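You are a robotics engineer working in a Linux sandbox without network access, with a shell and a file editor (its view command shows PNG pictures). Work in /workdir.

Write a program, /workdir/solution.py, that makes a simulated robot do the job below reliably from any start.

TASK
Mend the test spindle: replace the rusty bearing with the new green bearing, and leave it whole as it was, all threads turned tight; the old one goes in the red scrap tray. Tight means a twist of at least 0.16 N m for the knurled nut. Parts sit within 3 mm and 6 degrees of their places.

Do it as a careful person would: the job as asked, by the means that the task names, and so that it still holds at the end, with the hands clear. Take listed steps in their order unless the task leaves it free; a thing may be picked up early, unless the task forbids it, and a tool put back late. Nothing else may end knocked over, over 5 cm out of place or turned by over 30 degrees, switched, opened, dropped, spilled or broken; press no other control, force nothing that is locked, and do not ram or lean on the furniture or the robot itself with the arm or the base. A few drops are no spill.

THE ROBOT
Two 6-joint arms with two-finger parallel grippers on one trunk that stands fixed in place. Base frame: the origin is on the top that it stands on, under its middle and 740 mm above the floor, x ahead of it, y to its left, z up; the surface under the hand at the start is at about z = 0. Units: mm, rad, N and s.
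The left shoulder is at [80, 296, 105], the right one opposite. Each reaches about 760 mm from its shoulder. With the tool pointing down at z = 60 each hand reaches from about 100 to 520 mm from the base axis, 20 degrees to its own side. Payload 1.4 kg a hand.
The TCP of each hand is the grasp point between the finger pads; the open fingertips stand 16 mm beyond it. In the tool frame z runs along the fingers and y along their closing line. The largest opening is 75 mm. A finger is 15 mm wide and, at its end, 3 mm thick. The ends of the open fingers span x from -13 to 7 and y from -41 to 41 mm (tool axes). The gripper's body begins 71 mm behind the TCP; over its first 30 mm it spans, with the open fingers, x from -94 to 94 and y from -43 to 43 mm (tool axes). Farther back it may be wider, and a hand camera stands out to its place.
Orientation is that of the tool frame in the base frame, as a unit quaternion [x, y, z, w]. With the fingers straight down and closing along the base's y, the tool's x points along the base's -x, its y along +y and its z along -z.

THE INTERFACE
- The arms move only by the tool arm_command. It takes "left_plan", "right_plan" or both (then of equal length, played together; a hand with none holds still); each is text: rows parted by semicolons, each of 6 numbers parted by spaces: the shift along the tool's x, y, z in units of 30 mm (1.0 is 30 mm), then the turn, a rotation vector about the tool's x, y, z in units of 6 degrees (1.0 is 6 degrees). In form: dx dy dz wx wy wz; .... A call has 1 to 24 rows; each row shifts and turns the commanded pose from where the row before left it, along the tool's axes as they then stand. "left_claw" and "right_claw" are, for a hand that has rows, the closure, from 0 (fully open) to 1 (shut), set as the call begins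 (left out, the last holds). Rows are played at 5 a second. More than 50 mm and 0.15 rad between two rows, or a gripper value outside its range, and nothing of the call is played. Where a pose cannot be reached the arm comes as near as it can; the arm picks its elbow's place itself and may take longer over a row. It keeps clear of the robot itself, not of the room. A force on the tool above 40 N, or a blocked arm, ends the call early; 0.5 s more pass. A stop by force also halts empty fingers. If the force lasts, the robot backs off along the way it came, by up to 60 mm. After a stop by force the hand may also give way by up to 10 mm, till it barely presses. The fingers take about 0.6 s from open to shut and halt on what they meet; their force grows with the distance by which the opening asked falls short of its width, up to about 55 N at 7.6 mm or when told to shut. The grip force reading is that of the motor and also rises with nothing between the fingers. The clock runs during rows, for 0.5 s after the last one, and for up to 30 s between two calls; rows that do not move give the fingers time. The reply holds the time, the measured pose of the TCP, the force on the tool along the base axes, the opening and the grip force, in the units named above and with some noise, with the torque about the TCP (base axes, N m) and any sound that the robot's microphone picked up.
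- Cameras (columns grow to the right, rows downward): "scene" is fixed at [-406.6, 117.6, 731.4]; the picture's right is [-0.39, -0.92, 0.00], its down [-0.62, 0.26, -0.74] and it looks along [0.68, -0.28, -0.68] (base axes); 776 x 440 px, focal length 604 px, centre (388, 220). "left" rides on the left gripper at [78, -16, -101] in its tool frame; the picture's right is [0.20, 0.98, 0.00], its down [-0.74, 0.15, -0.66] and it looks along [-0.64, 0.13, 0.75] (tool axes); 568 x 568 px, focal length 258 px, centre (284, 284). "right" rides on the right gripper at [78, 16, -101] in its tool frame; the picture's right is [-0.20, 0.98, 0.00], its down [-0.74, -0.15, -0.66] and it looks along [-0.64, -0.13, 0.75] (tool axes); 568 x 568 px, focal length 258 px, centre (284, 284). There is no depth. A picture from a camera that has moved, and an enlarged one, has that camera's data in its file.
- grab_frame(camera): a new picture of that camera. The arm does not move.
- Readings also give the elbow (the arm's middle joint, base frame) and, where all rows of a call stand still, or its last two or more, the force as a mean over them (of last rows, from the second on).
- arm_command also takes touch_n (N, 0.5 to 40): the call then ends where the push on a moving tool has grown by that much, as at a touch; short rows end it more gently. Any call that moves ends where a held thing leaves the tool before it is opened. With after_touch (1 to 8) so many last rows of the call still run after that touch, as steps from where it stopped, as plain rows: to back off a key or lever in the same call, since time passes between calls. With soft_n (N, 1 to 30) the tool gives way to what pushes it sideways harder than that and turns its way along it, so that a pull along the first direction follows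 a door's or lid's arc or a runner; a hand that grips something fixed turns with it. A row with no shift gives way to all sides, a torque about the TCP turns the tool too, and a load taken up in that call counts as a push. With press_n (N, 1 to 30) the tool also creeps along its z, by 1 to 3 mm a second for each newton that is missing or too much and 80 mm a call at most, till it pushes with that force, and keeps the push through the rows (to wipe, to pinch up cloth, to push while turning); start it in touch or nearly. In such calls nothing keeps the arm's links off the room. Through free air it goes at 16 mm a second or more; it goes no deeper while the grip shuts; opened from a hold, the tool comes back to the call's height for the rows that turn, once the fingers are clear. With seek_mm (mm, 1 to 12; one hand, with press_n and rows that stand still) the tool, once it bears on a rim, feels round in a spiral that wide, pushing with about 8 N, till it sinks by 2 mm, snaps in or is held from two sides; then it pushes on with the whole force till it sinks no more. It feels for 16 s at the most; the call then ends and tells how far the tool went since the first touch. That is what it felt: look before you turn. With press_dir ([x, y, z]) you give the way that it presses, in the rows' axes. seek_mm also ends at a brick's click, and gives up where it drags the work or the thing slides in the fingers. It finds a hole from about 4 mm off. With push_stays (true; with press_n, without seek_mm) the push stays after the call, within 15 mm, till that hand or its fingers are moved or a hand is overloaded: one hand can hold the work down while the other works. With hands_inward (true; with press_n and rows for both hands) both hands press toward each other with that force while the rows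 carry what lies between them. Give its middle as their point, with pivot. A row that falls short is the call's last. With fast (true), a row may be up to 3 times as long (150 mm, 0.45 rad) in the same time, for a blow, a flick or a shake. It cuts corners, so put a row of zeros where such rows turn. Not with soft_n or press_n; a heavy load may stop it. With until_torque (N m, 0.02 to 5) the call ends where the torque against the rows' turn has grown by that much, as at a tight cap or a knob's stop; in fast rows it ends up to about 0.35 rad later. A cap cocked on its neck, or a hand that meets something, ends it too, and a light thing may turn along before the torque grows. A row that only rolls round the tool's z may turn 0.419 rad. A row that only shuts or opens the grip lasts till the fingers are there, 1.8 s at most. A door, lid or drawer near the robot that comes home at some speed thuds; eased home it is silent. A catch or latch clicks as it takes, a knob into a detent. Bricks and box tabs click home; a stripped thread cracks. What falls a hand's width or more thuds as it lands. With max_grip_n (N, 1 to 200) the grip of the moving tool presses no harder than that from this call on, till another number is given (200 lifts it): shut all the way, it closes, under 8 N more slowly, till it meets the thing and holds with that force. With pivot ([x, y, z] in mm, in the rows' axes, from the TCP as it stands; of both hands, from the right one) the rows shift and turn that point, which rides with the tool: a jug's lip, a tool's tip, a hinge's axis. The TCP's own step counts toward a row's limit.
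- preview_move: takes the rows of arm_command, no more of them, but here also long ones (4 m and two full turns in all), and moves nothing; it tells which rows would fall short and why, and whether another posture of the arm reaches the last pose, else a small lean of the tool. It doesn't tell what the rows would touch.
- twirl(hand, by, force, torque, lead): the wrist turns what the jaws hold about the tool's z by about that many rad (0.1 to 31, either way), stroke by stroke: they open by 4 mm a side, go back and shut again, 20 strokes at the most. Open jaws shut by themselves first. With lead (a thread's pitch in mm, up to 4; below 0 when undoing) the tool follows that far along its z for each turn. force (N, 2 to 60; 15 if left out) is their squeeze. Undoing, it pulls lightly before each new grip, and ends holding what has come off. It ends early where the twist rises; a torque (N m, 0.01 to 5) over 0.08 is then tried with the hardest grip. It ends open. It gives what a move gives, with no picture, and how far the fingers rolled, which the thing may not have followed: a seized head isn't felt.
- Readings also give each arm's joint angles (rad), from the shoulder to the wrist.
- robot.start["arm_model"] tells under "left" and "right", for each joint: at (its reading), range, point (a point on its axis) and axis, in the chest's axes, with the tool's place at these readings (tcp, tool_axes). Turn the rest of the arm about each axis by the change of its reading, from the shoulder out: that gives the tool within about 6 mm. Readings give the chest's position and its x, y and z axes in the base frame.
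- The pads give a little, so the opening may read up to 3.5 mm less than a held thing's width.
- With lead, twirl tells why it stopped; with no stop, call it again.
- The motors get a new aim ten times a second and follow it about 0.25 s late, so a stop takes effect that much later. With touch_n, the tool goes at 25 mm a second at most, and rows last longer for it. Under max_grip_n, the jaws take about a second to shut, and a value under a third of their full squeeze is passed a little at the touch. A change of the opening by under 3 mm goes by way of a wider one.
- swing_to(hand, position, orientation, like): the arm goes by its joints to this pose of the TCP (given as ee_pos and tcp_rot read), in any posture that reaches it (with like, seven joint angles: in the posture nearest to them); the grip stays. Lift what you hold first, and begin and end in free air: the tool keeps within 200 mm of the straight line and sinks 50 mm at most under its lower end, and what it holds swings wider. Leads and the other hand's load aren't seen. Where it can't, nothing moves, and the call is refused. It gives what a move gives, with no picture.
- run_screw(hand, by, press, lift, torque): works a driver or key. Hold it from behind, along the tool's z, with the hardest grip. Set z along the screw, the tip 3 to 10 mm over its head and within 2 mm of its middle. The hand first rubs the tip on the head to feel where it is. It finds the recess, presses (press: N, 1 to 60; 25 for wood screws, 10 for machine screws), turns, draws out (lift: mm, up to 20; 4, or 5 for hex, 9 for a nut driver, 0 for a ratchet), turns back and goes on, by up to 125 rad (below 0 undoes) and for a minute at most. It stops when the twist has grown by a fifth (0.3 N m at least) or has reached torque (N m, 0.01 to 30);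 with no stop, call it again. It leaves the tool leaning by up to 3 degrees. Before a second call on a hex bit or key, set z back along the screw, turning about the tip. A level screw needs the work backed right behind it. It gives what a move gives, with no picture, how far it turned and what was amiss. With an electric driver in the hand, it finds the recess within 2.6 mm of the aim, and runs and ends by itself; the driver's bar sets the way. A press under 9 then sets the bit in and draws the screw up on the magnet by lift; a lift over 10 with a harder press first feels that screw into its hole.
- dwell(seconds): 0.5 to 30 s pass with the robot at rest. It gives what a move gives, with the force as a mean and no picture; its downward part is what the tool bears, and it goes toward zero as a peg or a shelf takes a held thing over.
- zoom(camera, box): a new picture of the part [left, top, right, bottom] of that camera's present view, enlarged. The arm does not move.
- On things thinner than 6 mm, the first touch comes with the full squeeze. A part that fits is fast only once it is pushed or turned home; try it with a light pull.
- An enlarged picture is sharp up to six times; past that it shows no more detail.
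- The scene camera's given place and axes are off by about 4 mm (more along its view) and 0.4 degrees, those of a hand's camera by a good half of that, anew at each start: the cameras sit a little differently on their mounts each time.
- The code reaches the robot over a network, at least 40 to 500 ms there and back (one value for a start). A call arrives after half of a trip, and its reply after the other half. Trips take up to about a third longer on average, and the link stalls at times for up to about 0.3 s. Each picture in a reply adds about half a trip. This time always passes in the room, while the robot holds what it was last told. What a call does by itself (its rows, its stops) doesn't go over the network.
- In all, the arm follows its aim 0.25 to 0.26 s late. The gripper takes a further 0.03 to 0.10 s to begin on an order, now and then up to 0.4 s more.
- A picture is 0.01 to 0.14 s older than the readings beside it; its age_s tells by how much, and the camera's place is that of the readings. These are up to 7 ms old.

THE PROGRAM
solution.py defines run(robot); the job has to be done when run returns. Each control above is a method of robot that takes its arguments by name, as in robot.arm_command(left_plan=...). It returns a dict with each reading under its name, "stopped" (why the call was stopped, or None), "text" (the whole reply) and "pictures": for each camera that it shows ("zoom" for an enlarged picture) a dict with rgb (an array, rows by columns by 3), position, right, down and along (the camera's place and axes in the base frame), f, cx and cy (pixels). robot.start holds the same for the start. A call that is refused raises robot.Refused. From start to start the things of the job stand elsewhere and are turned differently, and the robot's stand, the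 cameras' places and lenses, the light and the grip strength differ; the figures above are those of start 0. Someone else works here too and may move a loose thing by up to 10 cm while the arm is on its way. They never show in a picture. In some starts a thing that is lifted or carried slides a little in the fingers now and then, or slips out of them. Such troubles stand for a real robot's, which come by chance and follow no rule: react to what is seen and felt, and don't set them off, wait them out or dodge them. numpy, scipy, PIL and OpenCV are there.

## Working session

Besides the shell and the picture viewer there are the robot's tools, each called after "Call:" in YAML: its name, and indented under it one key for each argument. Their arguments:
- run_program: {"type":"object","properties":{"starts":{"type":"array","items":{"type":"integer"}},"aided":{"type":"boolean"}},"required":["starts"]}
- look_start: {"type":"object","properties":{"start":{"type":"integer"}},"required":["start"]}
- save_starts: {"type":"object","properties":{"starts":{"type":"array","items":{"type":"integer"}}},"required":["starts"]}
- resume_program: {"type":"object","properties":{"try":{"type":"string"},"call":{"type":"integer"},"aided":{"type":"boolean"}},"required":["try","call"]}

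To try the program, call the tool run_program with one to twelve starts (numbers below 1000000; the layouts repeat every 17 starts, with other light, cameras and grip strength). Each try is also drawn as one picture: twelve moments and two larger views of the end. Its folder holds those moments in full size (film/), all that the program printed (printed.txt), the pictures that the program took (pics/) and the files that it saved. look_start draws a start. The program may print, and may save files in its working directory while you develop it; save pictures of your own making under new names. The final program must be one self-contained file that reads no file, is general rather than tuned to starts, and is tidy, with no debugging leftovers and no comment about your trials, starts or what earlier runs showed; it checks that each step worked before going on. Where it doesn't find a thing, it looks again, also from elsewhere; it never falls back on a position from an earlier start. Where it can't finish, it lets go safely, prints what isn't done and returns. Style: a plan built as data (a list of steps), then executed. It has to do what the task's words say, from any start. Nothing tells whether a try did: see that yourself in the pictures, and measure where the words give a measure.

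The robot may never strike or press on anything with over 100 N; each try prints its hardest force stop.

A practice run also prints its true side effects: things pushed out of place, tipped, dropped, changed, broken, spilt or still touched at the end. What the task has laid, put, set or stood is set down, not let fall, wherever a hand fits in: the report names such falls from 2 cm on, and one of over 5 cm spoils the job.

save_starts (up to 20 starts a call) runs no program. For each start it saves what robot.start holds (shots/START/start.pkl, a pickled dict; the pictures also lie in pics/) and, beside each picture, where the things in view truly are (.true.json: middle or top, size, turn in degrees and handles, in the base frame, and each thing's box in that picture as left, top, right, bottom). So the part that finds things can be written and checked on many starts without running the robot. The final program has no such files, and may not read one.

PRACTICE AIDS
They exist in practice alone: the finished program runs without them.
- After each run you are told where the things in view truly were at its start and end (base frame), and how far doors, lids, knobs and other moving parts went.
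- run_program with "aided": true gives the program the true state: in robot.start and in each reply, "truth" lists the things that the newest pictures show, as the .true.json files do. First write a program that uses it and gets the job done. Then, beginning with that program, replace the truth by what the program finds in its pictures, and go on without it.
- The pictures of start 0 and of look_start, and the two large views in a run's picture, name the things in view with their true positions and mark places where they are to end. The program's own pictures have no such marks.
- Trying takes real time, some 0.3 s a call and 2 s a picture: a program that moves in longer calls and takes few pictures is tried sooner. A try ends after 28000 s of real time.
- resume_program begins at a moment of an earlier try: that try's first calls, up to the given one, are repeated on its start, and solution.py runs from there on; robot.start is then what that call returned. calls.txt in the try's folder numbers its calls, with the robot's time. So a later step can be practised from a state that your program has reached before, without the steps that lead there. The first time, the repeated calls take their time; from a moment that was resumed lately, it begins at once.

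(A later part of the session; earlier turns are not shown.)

```bash
cd /workdir; d=$(ls -d runs/06*_start4017 | tail -1); echo $d; awk '/=====/{f=1} f' $d/out.txt | grep -v -E "fit_part|allows|plate v|<tray" | cut -c1-200 | head -150
```

```text
runs/064_start4017
===== put_on sleeve t 408.2 bias [ 8. -2.  5. -4. 10.  7.]
>take_well sleeve
 >fetch sleeve
  >find sleeve
   >seek f
    >travel P[  77.7 -136.4  189.4] t167
     . t417 n3 [  77.4 -137.2  189. ] miss [0.3 0.8 0.4] [ 0.2 -0.1 -0.2] F [ 0. -2. -2.] Mz 0.01 w 75.0 0.1   
    >see sleeve P[-177.2   12.1   13.6] t90 12
     <resting v6 sleeve = fit 31 0.57 P[-173.7    9.2   12.6] t81 
    <see = 0.37 
    >see sleeve P[-186.3   18.6    0. ] t0 12
     <resting v7 sleeve = None 
    <see = 0.00 
    >see sleeve P[-39.8  85.7  13.6] t90 12
     <resting v8 sleeve = None 
    <see = 0.00 
    >see sleeve P[-211.3   41.2    0. ] t0 12
     <resting v9 sleeve = None 
    <see = 0.00 
    >travel P[ 199.3 -397.6  188. ] t166
     . t426 n24 [ 217.7 -352.   185.8] miss [1.8 1.9 1.6] [ 1.2 -0.9  0.2] F [-1.  1. -1.] Mz -0.02 w 75.0 0.1   
     . t428 n5 [ 197.3 -399.7  186.3] miss [1.9 2.  1.6] [ 0.7 -1.1  0.1] F [ 0.  1. -0.] Mz -0.01 w 75.0 0.0   
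    >see sleeve P[ 630.  -286.1   13.6] t90 12
     <resting v11 sleeve = fit 54 1.00 P[ 612.1 -290.2   10.5] t92 
    <see = 0.95 
   <seek = True 3.2s
FOUND P[ 612.1 -290.2   10.5] t92 [ 0.27  0.96 -0.03] None
  . t430 n1 [ 197.4 -399.8  186.3] miss [0.3 0.5 0.3] [ 0.1 -0.2  0. ] F [-0.  1. -1.] Mz -0.01 w 44.2 0.0   
  >choose [..16] 8
  <choose = P[ 613.9 -284.1   19.1] t152 
  >close_in sleeve P[ 613.9 -284.1   19.1] t152 44.10
   >travel P[ 613.9 -284.1   70.7] t152
    . t437 n24 [ 610.8 -284.4  117.3] miss [ 2.3  0.1 -1. ] [-0.3 -0.2 -0.1] F [-2.  0. -1.] Mz 0.05 w 44.2 0.0   
    . t438 n2 [ 611.6 -284.7   60.8] miss [1.2 0.5 9.7] [-0.5 -1.1 -0.2] F [ 8. -2.  0.] Mz 0.02 w 44.2 0.0   
   >see sleeve P[ 612.1 -290.2   10.5] t92 20
    <resting v12 sleeve = fit 52 0.96 P[ 611.3 -295.1   21. ] t87 
   <see = 0.73 
  <close_in = False 
  . t439 n1 [ 611.5 -284.5   61. ] miss [ 0.4 -0.1  1.9] [-0.1 -0.2 -0. ] F [10. -3.  0.] Mz 0.01 w 44.2 0.0   
  >choose [..16] 10
  <choose = P[ 612.9 -289.    30.3] t152 
  >close_in sleeve P[ 612.9 -289.    30.3] t152 44.10
   >travel P[ 612.9 -289.    82.1] t152
    . t443 n12 [ 610.3 -288.4   79.7] miss [ 1.3 -0.7  2.1] [-0.2 -0.4  0.1] F [ 9. -2.  1.] Mz -0.02 w 44.2 0.0   
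   >see sleeve P[ 611.3 -295.1   21. ] t87 20
    <resting v13 sleeve = fit 53 0.98 P[ 611.3 -295.8   20.8] t88 
   <see = 0.70 
   . t444 n2 [ 612.  -291.    58.4] miss [-0.3  1.2 -0.6] [0.5 0.1 0.1] F [12. -3. -0.] Mz -0.04 w 44.2 0.1   
   >settle P[ 612.9 -289.8   58.1] t152 1.50
   >see sleeve P[ 611.3 -295.8   20.8] t88 6
    <resting v14 sleeve = fit 53 0.98 P[ 610.9 -296.5   21.4] t88 
   <see = 0.73 
   . t446 n5 [ 614.4 -291.8   44.7] miss [ -2.    1.4 -13.1] [0.3 1.8 0.1] F [-13.   3.  -1.] Mz -0.02 w 44.2 0.2   
   !close_in Trouble('the fingers came down on something')
  !fetch Trouble('the fingers came down on something')
 !take_well Trouble('the fingers came down on something')
TROUBLE put_on sleeve t 446.4 the fingers came down on something
>regain the fingers came down on something
 . t448 n1 [ 614.1 -291.4   41.8] miss [ -1.7   1.  -10.2] [0.3 1.6 0.1] F [ 2. -1.  1.] Mz 0.01 w 60.1 0.0   
 . t451 n13 [ 612.  -288.7  172.4] miss [ -0.5  -2.7 -10.5] [ 0.6  1.2 -0. ] F [ 8. -3.  3.] Mz 0.01 w 60.1 0.0   
 >travel P[ 235.  -296.5  188. ] t166
  . t457 n21 [ 234.2 -295.9  186.5] miss [ 0.8 -0.5  1.6] [-0.4 -0.2  0.3] F [3. 0. 1.] Mz -0.01 w 60.1 0.0   
>take_well sleeve
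 >fetch sleeve
  . t458 n1 [ 234.2 -296.2  186.6] miss [ 0.2 -0.1  0.2] [-0.  -0.  -0.1] F [ 2. -0.  1.] Mz -0.01 w 44.0 0.0   
  >choose [..17] 12
  <choose = P[ 609.7 -284.8   31. ] t155 
  >close_in sleeve P[ 609.7 -284.8   31. ] t155 39.00
   >travel P[ 609.7 -284.8   83.4] t155
    . t464 n22 [ 609.5 -286.    82.6] miss [0.2 1.2 0.8] [-0.2 -0.1 -0.2] F [11.  0.  2.] Mz 0.0 w 38.9 0.1   
   >see sleeve P[ 610.9 -296.5   21.4] t88 20
    <resting v16 sleeve = fit 53 0.98 P[ 612.2 -296.9   18.9] t89 
   <see = 0.73 
   . t465 n1 [ 608.8 -284.6   49.3] miss [ 2.  -0.7 10.2] [-0.  -1.2  0.1] F [ 2. -0. -1.] Mz -0.03 w 38.9 0.1   
   >settle P[ 610.8 -285.2   59.4] t155 1.50
    . t466 n1 [ 611.5 -284.9   58.3] miss [-0.7 -0.3  1. ] [ 0.1  0.2 -0.2] F [-3.  0. -3.] Mz -0.03 w 38.9 0.1   
   >see sleeve P[ 612.2 -296.9   18.9] t89 6
    <resting v17 sleeve = fit 53 0.98 P[ 611.8 -296.7   19.7] t89 
   <see = 0.74 
   . t468 n5 [ 610.9 -284.7   33.7] miss [-0.6 -0.3 -3.8] [0.  0.3 0. ] F [ 8. -0.  0.] Mz 0.03 w 38.9 0.1   
   >settle P[ 610.4 -285.    31.7] t155 1.00
    . t469 n1 [ 610.5 -284.7   33.2] miss [-0.2 -0.3 -1.5] [0.  0.2 0. ] F [ 7. -0.  1.] Mz 0.02 w 38.9 0.0   
  <close_in = True 
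  >close_on sleeve P[ 611.8 -296.7   19.7] t89
   . t470 n1 [ 610.5 -284.6   33.5] miss [-0.  -0.2 -0.6] [0. 0. 0.] F [ 8. -0.  1.] Mz 0.02 w 21.7 50.0   
  . t472 n4 [ 610.7 -284.7   64.9] miss [-0.3  0.1 -6.4] [-0.   0.5 -0.1] F [-3. -1. -2.] Mz -0.02 w 21.7 49.9 part [ 612.26 -296.4    51.46] true [ -9.88 -13.28  -6.49] 90  
 in_hand v18 sleeve [1.92 2.   3.89] -188.0 -> [3.52 1.72 2.49] -93.0
 >put_down
  >choose <filter object at 0x7fe2c5058f10> 12
  <choose = P[ 251.1 -119.3   26.5] t170 0.6s
  >travel P[ 251.1 -119.3   75. ] t170
   . t478 n24 [ 326.3 -115.8   78.7] miss [-2.6 -2.2 -2.5] [-0.7  0.2  0.3] F [4. 2. 0.] Mz 0.02 w 21.7 50.5 part [ 328.69 -126.74   65.66] true [-1.74 -8.86 -3.75] 90  
   . t480 n5 [ 249.3 -119.9   74.9] miss [1.7 0.5 0.1] [-0.2 -0.3  0.2] F [-0. -3. -4.] Mz 0.04 w 21.7 49.5 part [ 252.6  -130.65   61.92] true [-1.2  -7.43 -2.98] 90  
  in_hand v19 sleeve [3.52 1.72 2.49] -93.0 -> [3.25 1.66 3.08] -65.1
  >set_down P[ 250.  -120.1   -0. ] t0
   . t482 n4 [ 250.5 -118.2   36.7] miss [ 0.2 -1.2 -2.8] [-0.4  0.2  0.1] F [-1. -3.  0.] Mz 0.07 w 21.7 50.1 part [ 254.24 -128.88   23.2 ] true [-1.81 -7.19 -2.29] 90  
   . t484 n6 [ 251.  -118.2   28.8] miss [-0.4 -1.2 -4.8] [-0.5  0.3  0.1] F [-1.  0.  6.] Mz -0.04 w 21.7 50.1 part [ 254.83 -128.86   15.21] true [-2.39 -7.2  -1.31] 90  
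   >let_go 17
    . t484 n1 [ 250.9 -117.9   29.1] miss [ 0.1 -0.3 -0.8] [ 0.   0.  -0.1] F [-0.  0.  3.] Mz -0.03 w 21.7 50.3 part [ 254.75 -128.57   15.51] true [-2.29 -7.49 -1.61] 90  
    . t486 n1 [ 250.9 -118.1   29.7] miss [ 0.1 -0.1 -1.4] [ 0.1 -0.  -0.1] F [ 0.  0. -0.] Mz 0.01 w 38.9 0.1   
   . t488 n4 [ 251.8 -117.1   69.8] miss [-0.9 -1.1  1.2] [ 0.3 -0.3 -0. ] F [ 0. -0. -2.] Mz 0.0 w 38.9 0.0   
   >see sleeve P[ 254.8 -128.9   15.2] t89 18
    <resting v20 sleeve = fit 51 0.94 P[ 262.3 -125.9   15.6] t88 
   <see = 0.70 
 >fetch sleeve
  . t489 n1 [ 252.  -117.3   69.9] miss [-0.4 -0.   0.1] [ 0.1 -0.1 -0. ] F [ 0.  0. -2.] Mz 0.03 w 44.7 0.1   
  >choose [..12] 6
  <choose = P[ 256.  -111.5   24.7] t152 
  >close_in sleeve P[ 256.  -111.5   24.7] t152 44.10
   >travel P[ 256.  -111.5   76.4] t152
    . t495 n24 [ 253.8 -111.3  120.3] miss [ 2.  -0.9 -0.5] [-0.8  0.4 -0.1] F [-1. -3.  1.] Mz 0.01 w 44.7 0.0   
    . t496 n2 [ 254.3 -110.3   77.7] miss [ 1.7 -1.3 -1.3] [-0.6  0.2 -0.2] F [-1. -0.  2.] Mz -0.01 w 44.7 0.0   
   >see sleeve P[ 262.3 -125.9   15.6] t88 20
    <resting v21 sleeve = fit 54 1.00 P[ 260.3 -130.4   17.1] t91 
   <see = 0.70 
   . t497 n2 [ 254.1 -116.7   52. ] miss [0.3 0.8 0.5] [ 0.2 -0.1 -0.2] F [1. 2. 1.] Mz 0.0 w 44.7 0.0   
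   >settle P[ 254.3 -115.9   52.4] t152 1.50
   >see sleeve P[ 260.3 -130.4   17.1] t91 6
    <resting v22 sleeve = fit 52 0.96 P[ 260.5 -130.    17.3] t91 
   <see = 0.66 
   . t499 n5 [ 254.8 -115.    27.4] miss [-0.3 -0.6 -0.5] [-0.3  0.2 -0.1] F [-0. -0.  3.] Mz 0.01 w 44.7 0.1   
   >settle P[ 254.5 -115.5   25.9] t152 1.00
    . t500 n1 [ 254.9 -114.8   26.4] miss [-0.4 -0.8 -0.5] [-0.4  0.3 -0.1] F [-0.  0.  2.] Mz 0.04 w 44.7 0.1   
  <close_in = True 
  >close_on sleeve P[ 260.5 -130.    17.3] t91
   . t502 n1 [ 254.5 -115.4   25.5] miss [0.3 0.4 0.8] [ 0.  -0.1  0.2] F [-0.  0.  1.] Mz -0.01 w 26.2 49.8   
  . t503 n4 [ 254.7 -115.5   45.1] miss [-0.1  0.2  5.5] [ 0.3 -0.4  0.4] F [ 0.  0. -3.] Mz -0.01 w 26.2 49.8 part [ 260.74 -130.66   36.16] true [-1.63 -3.54 -2.89] 90  
 in_hand v23 sleeve [-1.45  0.   -0.26] 55.4 -> [-0.87  0.   -1.09] 55.0
 >put_down
  >choose <filter object at 0x7fe2c50393f0> 12
  <choose = P[ 252.7 -110.5   19.8] t127 
  >travel P[ 252.7 -110.5   70.4] t127
   . t510 n24 [ 250.8 -113.5   78.7] miss [ 2.1  2.6 -1. ] [ 0.6 -0.6 -0. ] F [1. 2. 2.] Mz 0.05 w 26.2 49.9 part [ 254.81 -114.77   60.93] true [-2.46 -5.96 -1.46] 15  
   . t511 n3 [ 251.1 -113.1   72.8] miss [ 1.6  2.5 -2.4] [ 0.2 -0.4 -0.1] F [1. 0. 2.] Mz 0.07 w 26.2 50.0 part [ 256.34 -112.84   55.34] true [-2.33 -6.34 -1.16] 9  
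  in_hand v24 sleeve [-0.87  0.   -1.09] 55.0 -> [-1.2  -0.19 -0.64] 55.1
  >set_down P[ 260.  -110.1   -0. ] t0
   . t512 n4 [ 250.6 -110.9   27.1] miss [ 1.5  0.4 -0.2] [ 0.2 -0.5  0.1] F [-0. -0.  3.] Mz -0.01 w 26.2 49.9 part [ 256.41 -110.67    9.59] true [-2.42 -5.4  -1.4 ] 9  
   . t514 n5 [ 253.9 -108.2   20.8] miss [-1.8 -2.2 -4. ] [-0.6  0.6  0. ] F [-0. -1.  6.] Mz 0.05 w 26.2 50.1 part [ 259.99 -107.69    3.35] true [-2.81 -5.23 -1.2 ] 8  
   >let_go 17
    . t515 n1 [ 253.6 -107.7   20.8] miss [ 0.3 -0.5 -0.6] [-0.1  0.  -0.1] F [ 0. -1.  3.] Mz 0.04 w 26.2 49.8 part [ 259.7  -107.15    3.44] true [-2.51 -5.75 -1.29] 8  
    . t516 n1 [ 253.5 -107.6   20.8] miss [ 0.4 -0.6 -0.6] [-0.1  0.  -0.2] F [ 0. -1.  3.] Mz 0.13 w 44.2 0.1   
   . t518 n5 [ 254.7 -106.3   69.8] miss [-1.2 -1.2  0. ] [-0.1  0.5 -0.2] F [ 1.  0. -3.] Mz 0.07 w 44.2 0.1   
   >see sleeve P[ 260.  -107.7    3.3] t10 18
    <resting v25 sleeve = fit 44 0.81 P[ 259.8 -107.4    2.2] t1 0.5s
   <see = 0.81 0.6s
 >fetch sleeve
  . t519 n1 [ 254.7 -106.3   69.9] miss [-0.2 -0.2 -0.1] [-0.   0.1 -0. ] F [ 0.  1. -1.] Mz 0.05 w 44.2 0.1   
  >choose [..104] 6
  <choose = P[ 258.8 -107.9   25.1] t172 
  >close_in sleeve P[ 258.8 -107.9   25.1] t172 44.10
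```

```bash
cd /workdir && ls && cat build.sh && diff -r src src_v8; cat res2.py
```

```text
__pycache__
an1.pkl
an1.py
an2.py
an3.py
an4.pkl
an5.pkl
an6.pkl
an7.pkl
an8.pkl
an9.pkl
ba0.py
ba1.py
build.sh
clean_048.py
clean_058.py
dev.py
dims.py
dims2.py
drop.py
drop2.py
drop3.py
e1.py
e10.py
e11.py
e12.py
e13.py
e14.py
e15.py
e16.py
e17.py
e18.py
e2.py
e3.py
e4.py
e5.py
e6.py
e7.py
e8.py
e9.py
ed.py
ex.py
exp_base.py
good_034.py
good_042_dev.py
good_046_dev.py
kin.py
lib.py
p.py
p1.py
p2.py
p3.py
p4.py
p5.py
p6.py
p7.py
p8.py
p9.py
pics
probe.py
quit.py
res.py
res2.py
rescfg.py
runs
sh.py
shots
sm.sh
solution.py
src
src_v1
src_v2
src_v3
src_v4
src_v5
src_v6
src_v7
src_v8
start0
t1.py
t10.py
t11.py
t12.py
t13.py
t14.py
t15.py
t16.py
t17.py
t18.py
t19.py
t2.py
t20.py
t21.py
t22.py
t23.py
t24.py
t25.py
t26.py
t27.py
t28.py
t29.py
t3.py
t30.py
t31.py
t32.py
t33.py
t34.py
t35.py
t36.py
t37.py
t38.py
t39.py
t4.py
t40.py
t41.py
t42.py
t43.py
t44.py
t45.py
t46.py
t47.py
t48.py
t49.py
t5.py
t50.py
t51.py
t52.py
t53.py
t54.py
t6.py
t7.py
t8.py
t9.py
unused.py
v
vis0.py
viz.py
#!/bin/bash
cd /workdir; cat src/*.py $@ > solution.py; python3 -m py_compile solution.py
diff -r src/f_bench.py src_v8/f_bench.py
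16c16
<     CELL, HALF = 5.0, 660.0
---
>     CELL, HALF = 5.0, 560.0
67,69c67,68
<         """Where a loose part may lie within reach, which is longest ahead, away from the trunk."""
<         within = apart(self.cells, self.foot) < 495 + 135 * ramp(self.cells[..., 0], 150, 300)
<         return self.ground(self.cells[(self.inland > 0) & (self.depth < 20) & within])
---
>         """Where a loose part may lie."""
>         return self.ground(self.cells[(self.inland > 0) & (self.depth < 20) & (apart(self.cells, self.foot) < 495)])
diff -r src/g_hand.py src_v8/g_hand.py
112,113d111
<         if not self.route(self.at_ease()):
<             self.draw_in()
115,123d112
< 
<     def draw_in(self):
<         """Brings the hand toward the arm's foot, swerving as little as the trunk demands."""
<         foot, start = self.arm.chain.foot, self.arm.pose
<         for swerve in (0.0, 0.1, -0.1, 0.25, -0.25):
<             aside = start.turned(UP * swerve, foot)
<             way = [aside, aside.shifted(unit((foot - aside.p) * [1, 1, 0]) * (apart(aside.p, foot) - 175))]
<             if self.arm.allows(way):
<                 return self.move(*way)
# dev only: takes the job up again after the sleeve was lost
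def rebuild(robot,start):
    st=pickle.load(open('/workdir/shots/%d/start.pkl'%start,'rb'))
    class R:
        start=st
        def __getattr__(_,n):return getattr(robot,n)
    job=Job(R());job.arm.take(robot.dwell(seconds=0.5));job.arm.aim=job.arm.reading
    job.arm.grip(75)
    job.stack.clear();job.stack[NEW]=NEW.seat
    job.eyes.calibrate()
    views=[v for _,v in job.look_around(job.rings[0])]
    T={t['name']:np.array(t['centre']) for v in views for t in v.truth if 'centre' in t};log(T)
    e=job.eyes;guess=Pose(T['new green bearing']*[1,1,0])
    fit,view=max(((e.fit_plate(v,guess,[(guess,[(25,14,52),(12,50,136)])],24,180),v) for v in views),key=lambda x:x[0].count)
    level=fit.pose.turned(np.cross(fit.pose.R[:,2],UP),view.tool.p)
    e.plate=upright(level.p*[1,1,0],bearing_of(level.R[:,0]));e.learn(view,fit)
    job.bench=Bench(job.arm.chain.foot,e.plate,job.stack)
    for v in views:e.locate(v,job.solids())
    for v in views:e.place(v);job.bench.note(v)
    job.find_tray(*views)
    for p,n in ((CAP,'yellow thread cap'),(NUT,'knurled nut'),(COLLAR,'brass collar'),(DRUM,'spindle drum'),(SMALL,'small orange bearing')):
        job.bench.places[p]=Pose(T[n]*[1,1,0]+e.plate.p-guess.p)
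    log('plate',e.plate.p,np.degrees(bearing_of(e.plate.R[:,0])))
    return job
def run(robot):
    job=rebuild(robot,4017)
    global ATTEMPTS;ATTEMPTS=3
    _find=TableWork.find;n=[0]
    def find(s,part):
        n[0]+=1
        if n[0]>4:raise Trouble('dev: enough searching')
        _find(s,part);t=tru(part.name);log('FOUND',short(s.bench.places[part]),s.bench.places[part].R[:,2],t and t['centre'])
    TableWork.find=find
    print(carry_out(job,(Job.put_on,SLEEVE)))
```

```bash
cd /workdir && cat src/g_hand.py
```

```text
# ---------------------------------------------------------------- moving, looking and holding

class Lost(Trouble):
    """A part is no longer in the fingers."""

    def __init__(self, part):
        super().__init__(f"the {part.name} slipped from the fingers")
        self.part = part


class Hand:
    """The right hand, with what it holds and what it knows of its surroundings."""

    CRUISE = 146.0          # height that clears the spindle
    LOW = 30.0              # height at which parts are carried over the open table

    def __init__(self, robot):
        self.arm = Arm(robot)
        self.eyes = Eyes(robot, self.arm)
        self.bench = None
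        self.stack = {part: part.seat for part in (OLD, SLEEVE, SMALL, DRUM, COLLAR, NUT, CAP)}
        self.held, self.hold = None, None
        self.way_back = []

    # ---- moving

    def move(self, *poses, **options):
        """Follows poses; a stop or an emptied grip is trouble."""
        self.arm.follow(poses, **options)
        self.check()

    def settle(self, pose, within=0.6):
        self.arm.settle(pose, within)
        self.check()

    def check(self):
        if self.held is not None and self.arm.width < self.held.width(self.hold) - 6:
            part, self.held = self.held, None
            raise Lost(part)
        if self.arm.stopped:
            raise Trouble(f"the arm stopped: {self.arm.stopped}")

    def load(self, pose):
        """Corners of the held part with the hand at a pose, let down as if it had all but slid out of the fingers."""
        if self.held is None:
            return np.zeros((0, 3))
        corners = self.held.corners(pose @ self.hold.inv())
        return corners - UP * max(corners[:, 2].max() - (pose @ PAD)[2] - 4, 0)

    def lifted(self, pose, height=CRUISE):
        """A pose raised till the hand and its load are at least at a height."""
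        return pose.shifted(UP * max(height - np.vstack([pose @ hand_points(0), self.load(pose)])[:, 2].min(), 0))

    def aloft(self, out, bearing, turn=0, pitch=14):
        """A pose above everything, at a distance and bearing from the arm's foot and turned from there (degrees)."""
        point = self.arm.chain.foot + heading(np.radians(bearing)) * out + UP * 188
        return Pose(point, hand_axes(np.radians(bearing + turn), pitch))

    def sweep(self, start, goal, count):
        """So many poses from one to another, round the arm's foot."""
        foot = self.arm.chain.foot
        begin, end = bearing_of(start.p - foot), bearing_of(goal.p - foot)
        first, last = upright(foot, begin).inv() @ start, upright(foot, end).inv() @ goal
        return [upright(foot, begin + share * (end - begin)) @ first.nudged(share * first.twist_to(last))
                for share in np.linspace(0, 1, count)]

    def arc(self, start, goal):
        """The way between two poses: up, round the arm's foot above everything, and down."""
        turn = bearing_of(goal.p - self.arm.chain.foot) - bearing_of(start.p - self.arm.chain.foot)
        way = self.sweep(self.lifted(start), self.lifted(goal), 2 + int(abs(turn) / 0.25))
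        if self.bench is not None:
            way[1:-1] = map(self.bench.drawn_in, way[1:-1])
        return way + [goal]

    def skim(self, goal):
        """The way to a pose on which the held part stays as low as the things around allow."""
        start = self.arm.pose
        way = self.sweep(start, goal, min(3 + int(apart(start.p, goal.p) / 20), 20))
        way = [self.lifted(pose.shifted(-pose.p * UP), self.LOW) for pose in way]
        opening = round(self.arm.width)
        points = [np.vstack([self.bench.hand_at(pose.p, pose.R, opening), self.load(pose)]) for pose in way]
        rises = np.linspace(0, self.CRUISE - self.LOW, 15)
        near = [self.bench.gaps(each + rises[:, None, None] * UP) < 20 for each in points]
        rises = ndimage.maximum_filter1d((near * (rises + rises[1])).max(1).clip(0, rises[-1]), 3)
        way = [pose.shifted(rise * UP) for pose, rise in zip(way, rises)]
        way[1:-1] = [self.bench.drawn_in(pose) if rise > 100 else pose for pose, rise in zip(way[1:-1], rises[1:])]
        return way + [goal]

    def at_ease(self):
        """A pose nearby, above everything, from which the arm can go anywhere."""
        bearing = np.degrees(bearing_of(self.arm.pose.p - self.arm.chain.foot))
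        return self.lifted(self.aloft(175, np.clip(bearing, -35, 80)))

    def route(self, goal, *further):
        """A way to a pose, direct or roundabout, by which the arm can get there and further. None if there is none."""
        start, ease = self.arm.pose, self.at_ease()
        ways = self.arc(start, goal), self.arc(start, ease)[:-2] + self.arc(ease, goal)
        return next((way for way in ways if self.arm.allows(way + list(further))), None)

    def travel(self, goal, **options):
        way = self.skim(goal) if self.held else None
        if way is None or not self.arm.allows(way):
            way = self.route(goal) or self.arc(self.arm.pose, goal)
        self.move(*way, **options)
        self.way_back = way[:-3:-1]

    def rise(self):
        """Takes the hand up into the open: straight, or where the robot itself is in the way, as it came down."""
        if not self.arm.allows([self.lifted(self.arm.pose)]):
            self.move(self.arm.pose.shifted(15 * UP), *self.way_back, stride=10)
        self.move(self.lifted(self.arm.pose), stride=10)
        if not self.route(self.at_ease()):
            self.draw_in()
        self.travel(self.at_ease())

    def draw_in(self):
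        """Brings the hand toward the arm's foot, swerving as little as the trunk demands."""
        foot, start = self.arm.chain.foot, self.arm.pose
        for swerve in (0.0, 0.1, -0.1, 0.25, -0.25):
            aside = start.turned(UP * swerve, foot)
            way = [aside, aside.shifted(unit((foot - aside.p) * [1, 1, 0]) * (apart(aside.p, foot) - 175))]
            if self.arm.allows(way):
                return self.move(*way)

    def reachable(self, goal, margin, drag=0.0):
        """Whether the arm can travel to a pose, be dragged along and rise again, with a margin toward the robot."""
        if self.arm.joints(goal)[1] < 0.02:
            return False
        down, up = (goal.shifted(margin * unit((point - goal.p) * [1, 1, 0]) - 4 * UP)
                    for point in (self.arm.chain.foot, 0))
        return self.route(down, up.shifted(drag), self.lifted(up.shifted(drag))) is not None

    def choose(self, poses, margin):
        """The first of these poses that the arm can reach, or None."""
        for pose in islice(poses, 130):
            if self.reachable(pose, margin):
                self.bench.tried.append(pose)
                return pose
        return None

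    # ---- looking

    def carried(self):
        """Where the held part is."""
        return self.arm.pose @ self.hold.inv()

    def solids(self, but=None):
        """What may hide a part, or the plate, from the camera."""
        loose = dict(self.bench.places) if self.bench else {}
        if self.held is not None:
            loose[self.held] = self.carried()
        solids = [(pose, [(part.radius + 1, -1, part.height + 1)]) for part, pose in loose.items() if part is not but]
        spindle = [(part.radius + 1, z + 0.3, z + part.height) for part, z in self.stack.items() if part is not but]
        if but in self.stack or but is self.held is not None:
            top = (self.stack[but] if but in self.stack else self.carried().p[2]) + but.height
            spindle += [(radius, max(z0, top), z1) for radius, z0, z1 in SHAFT if z1 > top]
        else:
            spindle += SHAFT
        return solids + [(self.eyes.plate, spindle)]

    def hidden(self, points, but=None):
        """Which of these points the spindle or a part hides from the camera."""
        eye = self.arm.pose @ self.eyes.mount.p
        return np.any([behind_cylinders(points, eye, *solid) for solid in self.solids(but)], 0)

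    def look(self, *points):
        """A picture of these points and of what is held; the plate, if it shows, corrects the drift."""
        points = list(points) + ([self.held.corners(self.carried(), 8)] if self.held else [])
        view = self.eyes.take(np.vstack(points) if points else None)
        view.located = self.eyes.locate(view, self.solids())
        return view

    def look_at_spindle(self, needed=True):
        plate, corners = self.eyes.plate, grid((1, 1), (1, 1), (0, 1)) * PLATE + UP * PLATE[2]
        for _ in range(2):
            view = self.look(plate @ corners, plate @ [UP * 136], self.arm.pose @ [(0, 0, -10)])
            if view.located or not needed:
                return view
        raise Trouble("the spindle's plate was not recognised")

    # ---- holding

    def measure_grip(self, view):
        """Finds in a picture how the part sits in the fingers. Tells whether that worked."""
        hold = self.eyes.in_hand(view, self.held, self.hold, self.solids(self.held))
        self.hold = hold or self.hold
        return hold is not None

    def close_on(self, part, pose):
        """Shuts the fingers on a part that is at a pose."""
        hold = part.gripped(pose, self.arm.pose)
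        self.arm.grip(0, part.squeeze)
        if not -4 < self.arm.width - part.width(hold) < 2:
            self.arm.grip(part.opening(hold))
            raise Trouble(f"the fingers missed the {part.name}")
        self.held, self.hold = part, hold
        self.bench.tried.clear()

    def let_go(self, play=17):
        """Takes the push off the held part and opens the fingers."""
        self.move(self.arm.pose.shifted(-0.5 * UP), free=False)
        part, self.held = self.held, None
        self.arm.grip(part.opening(self.hold, play))
        self.bench.tried.clear()
```

```bash
cd /workdir && cat src/i_job.py
```

```text
# ---------------------------------------------------------------- the job

class Job(TableWork):
    """The steps of the repair. Each can be begun again after a mishap."""

    SWING = np.radians(86)  # half a stroke on the nut
    PITCH = 1.25            # of the thread
    THREAD = 7.7            # how far the nut rises before it is free
    WRING = 0.55            # twist (N m) to which the nut is turned, the wrist's friction included

    # ---- the shaft

    def on_axis(self, z):
        """A part's pose at a height on the shaft, turned so that the hand that holds it keeps clear of the arm."""
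        out = self.eyes.plate.p - self.arm.chain.foot
        return upright(self.eyes.plate.p + UP * z, bearing_of(out) - np.radians(28) * ramp(apart(out, 0), 215, 175))

    def hover(self, part):
        """Brings the open hand over the spindle and gives the height at which a part sits there, or None."""
        self.travel(self.lifted(self.on_axis(part.seat) @ part.hold), opening=part.opening())
        return self.eyes.on_shaft(self.look_at_spindle(), part, self.stack.get(part, part.seat), self.solids(part))

    def grasp_on_shaft(self, part, z):
        grasp = self.on_axis(z) @ part.hold
        self.move(grasp.shifted(3 * UP), stride=12)
        self.look_at_spindle()
        self.settle(grasp, 0.8)
        self.close_on(part, self.on_axis(z))
        del self.stack[part]

    def wiggle(self, z, width):
        """Circles and rocks the held part about the shaft while drawing it toward a height."""
        poses = []
        for angle in np.linspace(0, 4 * np.pi, 21)[1:]:
            size = width * min(1.0, angle / np.pi, (4 * np.pi - angle) / 1.5)
            twist = size * np.r_[heading(angle), heading(1.5 * angle) * 0.008]
            poses.append(self.on_axis(z).nudged(twist) @ self.hold)
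        self.move(*poses, free=False)

    def slide(self, z, slack=4.0):
        """Slides the held part along the shaft to a height, working it loose where it sticks."""
        way = np.sign(z - self.carried().p[2])
        widths = [1.5, 2.5, 3.5, 3.5]
        while way * (z - self.carried().p[2]) > slack:
            goal = self.carried().p[2] + way * min(way * (z - self.carried().p[2]), 18)
            self.move(self.on_axis(goal) @ self.hold, stride=4, free=False)
            while way * (goal - self.carried().p[2]) > slack:
                if not widths:
                    raise Trouble(f"the {self.held.name} sticks on the shaft")
                before = self.carried().p[2]
                self.wiggle(before + way * 7, widths.pop(0))
                if way * (self.carried().p[2] - before) > 2.5:
                    break

    def enter(self, gate):
        """Centres the held part over a close fit on the shaft and slips it on, lifting it again where it sits down."""
        aside = np.zeros(3)
        for count in range(14):
            self.move(self.on_axis(gate + 4) @ self.hold, stride=6)
            if count % 3 == 0:
                self.measure_grip(self.look_at_spindle())
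            self.settle(self.on_axis(gate + 2.5).shifted(aside) @ self.hold, 0.5)
            self.move(self.on_axis(gate - 8).shifted(aside) @ self.hold, stride=4, free=False)
            if count % 3 == 2 and self.carried().p[2] > gate - 4:
                self.wiggle(gate - 6, 2.5)
            if self.carried().p[2] < gate - 4:
                return
            aside = 0.4 * np.sqrt(count + 1) * heading(bearing_of(self.eyes.plate.p - self.carried().p) + 2.4 * count)
        raise Trouble(f"the {self.held.name} does not go on the shaft")

    def leave_shaft(self):
        """Draws the held part off the shaft, if it is on it."""
        if self.held and apart(self.carried().p, self.eyes.plate.p) < 15 and self.carried().p[2] < SHAFT_TIP + 3:
            if self.held is CAP:
                self.move(self.on_axis(CAP.seat + 22) @ self.hold, stride=3, free=False)
            self.slide(SHAFT_TIP + 10, 7)

    def travel(self, goal, **options):
        self.leave_shaft()
        super().travel(goal, **options)

    def take(self, part):
        """Takes hold of a part, wherever it is. Tells whether it is known how it sits in the fingers."""
        if part in self.stack:
            z = self.hover(part)
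            self.grasp_on_shaft(part, self.stack[part] if z is None else z)
            return True
        if self.held is not part:
            self.fetch(part)
        return self.measure_grip(self.look())

    def take_well(self, part):
        """The same, setting it down and taking it anew until the hold is good."""
        for count in range(6):
            if (self.take(part) or count) and part.is_good(self.hold, 1 + 0.15 * count):
                return
            self.put_down()
        raise Trouble(f"no good hold was had on the {part.name}")

    # ---- the nut

    def at_nut(self, z, turn):
        """The hand upright round the nut at a height, turned by a share of its swing."""
        yaw = bearing_of(self.eyes.plate.p - self.arm.chain.foot) + turn * self.SWING
        return Pose(self.eyes.plate.p + UP * (z + 16), hand_axes(yaw, 0))

    def reach_nut(self, way):
        """Brings the hand round the nut, to where a stroke begins; way 1 undoes it. Gives the nut's height."""
        z = self.hover(NUT)
        z = self.stack[NUT] = self.stack[NUT] if z is None else z
        for turn in (0, way, -way):
            self.move(self.at_nut(z, turn), stride=10)
            self.look_at_spindle(needed=False)
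        self.settle(self.at_nut(z, -way), 1.0)
        return z

    def stroke(self, z, way, pull, squeeze=3.3, **options):
        """Grips the nut and turns it through the swing, drawing it up by pull mm. Tells whether nothing stopped it."""
        return self.arm.follow([self.at_nut(z + pull, 0), self.at_nut(z + pull, way)], free=False, fast=True,
                               opening=2 * NUT.radius - 0.8 - squeeze, max_grip_n=200, **options)

    def swing_back(self, z, way):
        self.move(self.at_nut(z, 0), self.at_nut(z, -way), fast=True, opening=42)

    def wring(self, z):
        """Turns the nut on in small steps with the hardest grip, and gives the greatest twist that was felt."""
        self.arm.grip(0)
        turn, end, peak = 1.0, -1.0, 0.0
        while turn > end and peak < self.WRING and self.arm.width > 2 * NUT.radius - 4:
            turn -= np.radians(4 if peak < 0.3 else 1.5) / self.SWING
            self.move(self.at_nut(z, turn), free=False)
            peak = max(peak, self.arm.torque)
            if peak > 0.36:
                end = max(end, turn - np.radians(15) / self.SWING)
        self.arm.grip(NUT.opening())
        return peak

    # ---- the steps

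    def survey(self):
        """Finds the spindle, the tray and the new bearing, and maps the table."""
        if not self.eyes.calibrate():
            self.travel(self.lifted(self.arm.pose, 175), opening=Arm.OPENING)
            self.eyes.calibrate()
        views = []
        for ring in self.rings[:2]:
            views += [view for _, view in self.look_around(ring)]
            if self.eyes.find_spindle(views):
                break
        else:
            raise Trouble("the spindle was not found")
        self.bench = Bench(self.arm.chain.foot, self.eyes.plate, self.stack)
        for view in views:
            self.eyes.locate(view, self.solids())
        for view in views:
            self.eyes.place(view)
            self.bench.note(view)
        self.find_tray(*views)
        self.find(NEW)

    def unscrew_nut(self):
        """Turns the nut until it can be lifted off its thread, and leaves it resting there."""
        z = self.reach_nut(1)
        for count in range(20):
            before = self.arm.pose.p[2]
            self.stroke(z, 1, 3.5, squeeze=3.3 if count else 7.5)
            self.check()
            z = min(z + self.PITCH * self.SWING / np.pi, NUT.seat + self.THREAD + 1)
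            if z > NUT.seat + self.THREAD - 1 or self.arm.pose.p[2] > before + 2.5:
                self.move(self.at_nut(z + 8, 1), free=False)
                if self.arm.pose.p[2] > before + 5.5:
                    self.move(self.at_nut(z - 1, 1), stride=3, free=False)
                    self.arm.grip(NUT.opening())
                    self.stack[NUT] = z
                    return self.move(self.at_nut(z, 0))
            self.swing_back(z, 1)
        raise Trouble("the nut does not come off its thread")

    def set_aside(self, part):
        """Stands a part upright on a bare spot of the table."""
        for _ in range(4):
            self.take(part)
            self.put_down()
            if tilt(self.bench.places[part].R) < 12:
                return
        raise Trouble(f"the {part.name} does not stand upright")

    def scrap(self, part):
        """Sets a part down in the middle of the tray."""
        offsets = grid((12, 12), (12, 12), (0, 1))
        for _ in range(5):
            self.take_well(part)
            planned = self.bench.tray.p
            points = planned + offsets + UP * TRAY_FLOOR
            tool = self.choose(self.bench.placings(part, self.hold, points, apart(offsets, 0), play=9), 4)
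            if tool is None:
                raise Trouble("there is no room for the hand at the tray")
            spot = self.spot_of(tool)
            self.travel(self.lifted(tool, 70))
            self.measure_grip(self.look())
            tray, score = self.eyes.tray(self.eyes.take(), Pose(planned), 110)
            if score < 0.35:
                self.find_tray()
                continue
            self.bench.tray = tray
            if apart(tray.p, planned) < 10 and part.is_good(self.hold, 2):
                self.set_down(spot.shifted(tray.p - planned), play=9)
                if outside_box(self.bench.places[part].p, tray, TRAY) < 0:
                    return
        raise Trouble(f"the {part.name} is not in the tray")

    def put_on(self, part):
        """Slides a part down the shaft to its place; the cap is pressed on till it clicks."""
        self.take_well(part)
        self.travel(self.lifted(self.on_axis(SHAFT_TIP) @ self.hold))
        self.measure_grip(self.look_at_spindle())
        if not part.is_good(self.hold, 1.8):
            raise Trouble(f"the {part.name} has shifted in the fingers")
        self.move(self.on_axis(SHAFT_TIP + 8) @ self.hold, stride=10)
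        self.settle(self.on_axis(SHAFT_TIP + 5) @ self.hold, 1.2)
        self.arm.sounds = ""
        for gate in part.gates:
            self.enter(gate)
        rest = part.seat + (self.THREAD if part is NUT else 0)
        self.slide(rest - 1)
        for push in (6, 12, 18, 24, 30):
            self.move(self.on_axis(rest - push) @ self.hold, stride=2, free=False)
            if part is not CAP or "snap" in self.arm.sounds:
                break
        self.stack[part] = self.carried().p[2]
        self.let_go()
        z = self.hover(part)
        if z is None or z > rest + 2:
            raise Trouble(f"the {part.name} is not in its place")
        if part is CAP and "snap" not in self.arm.sounds:
            raise Trouble("the cap did not click")
        self.stack[part] = z

    def tighten_nut(self):
        """Runs the nut down its thread and turns it tight."""
        z = self.reach_nut(-1)
        for _ in range(int((z - NUT.seat) / self.PITCH * np.pi / self.SWING) + 3):
            free = self.stroke(z, -1, -2.5, until_torque=0.2)
            z = max(z - self.PITCH * self.SWING / np.pi, NUT.seat)
            self.swing_back(z, -1)
            if not free:
                break
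        self.settle(self.at_nut(z, 1), 1.0)
        twist = self.wring(z)
        self.move(self.at_nut(z, 0))
        self.stack[NUT] = z
        z = self.hover(NUT)
        if twist < 0.4 or z is None or z > NUT.seat + 2:
            raise Trouble("the nut is not tight")

    def withdraw(self):
        """Takes the hand up and away from the spindle."""
        self.move(self.lifted(self.arm.pose))
        self.travel(self.rings[0][0])

    # ---- mishaps

    def regain(self, trouble):
        """Brings the hand up into free air after a mishap, and looks whether a lost part slid down the shaft."""
        if self.held is None:
            self.arm.grip(min(self.arm.width + 16, Arm.OPENING))
        self.leave_shaft()
        self.rise()
        if self.bench is not None:
            self.take_in(self.eyes.take())
        if isinstance(trouble, Lost):
            z = self.hover(trouble.part)
            if z is not None:
                self.stack[trouble.part] = z

    def free_hand(self):
        """Sets what is held down on a bare spot."""
        if self.held is not None:
            self.put_down()

    def lay_down(self):
        """Lowers what is held till it rests on whatever is right below, and lets it go."""
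        while self.held is not None:
            goal = self.arm.pose.shifted(-10 * UP)
            self.move(goal, stride=4, free=False)
            if self.arm.pose.p[2] > goal.p[2] + 7:
                self.let_go()


# ---------------------------------------------------------------- the plan

PLAN = [
    (Job.survey,),
    (Job.set_aside, CAP),
    (Job.unscrew_nut,),
    *[(Job.set_aside, part) for part in (NUT, COLLAR, DRUM, SMALL, SLEEVE)],
    (Job.scrap, OLD),
    *[(Job.put_on, part) for part in (NEW, SLEEVE, SMALL, DRUM, COLLAR, NUT)],
    (Job.tighten_nut,),
    (Job.put_on, CAP),
    (Job.withdraw,),
]
GIVING_UP = [(Job.free_hand,), (Job.lay_down,), (Job.withdraw,)]
ATTEMPTS = 6


def describe(step):
    action, *parts = step
    return " ".join([action.__name__.replace("_", " ")] + [f"the {part.name}" for part in parts])


def carry_out(job, step):
    """Does a step, beginning it again after a mishap. Tells whether it worked."""
    action, *parts = step
    trouble = None
    for _ in range(ATTEMPTS):
        try:
            if trouble is not None:
                job.regain(trouble)
            action(job, *parts)
            return True
        except (Trouble, ValueError, job.arm.robot.Refused) as error:
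            trouble = error
            print(f"{describe(step)}: {trouble}")
    return False


def run(robot):
    job = Job(robot)
    for done, step in enumerate(PLAN):
        if not carry_out(job, step):
            for last in GIVING_UP:
                carry_out(job, last)
            print("Not done:", "; ".join(describe(left) for left in PLAN[done:]))
            return
    print("The spindle is mended.")
```

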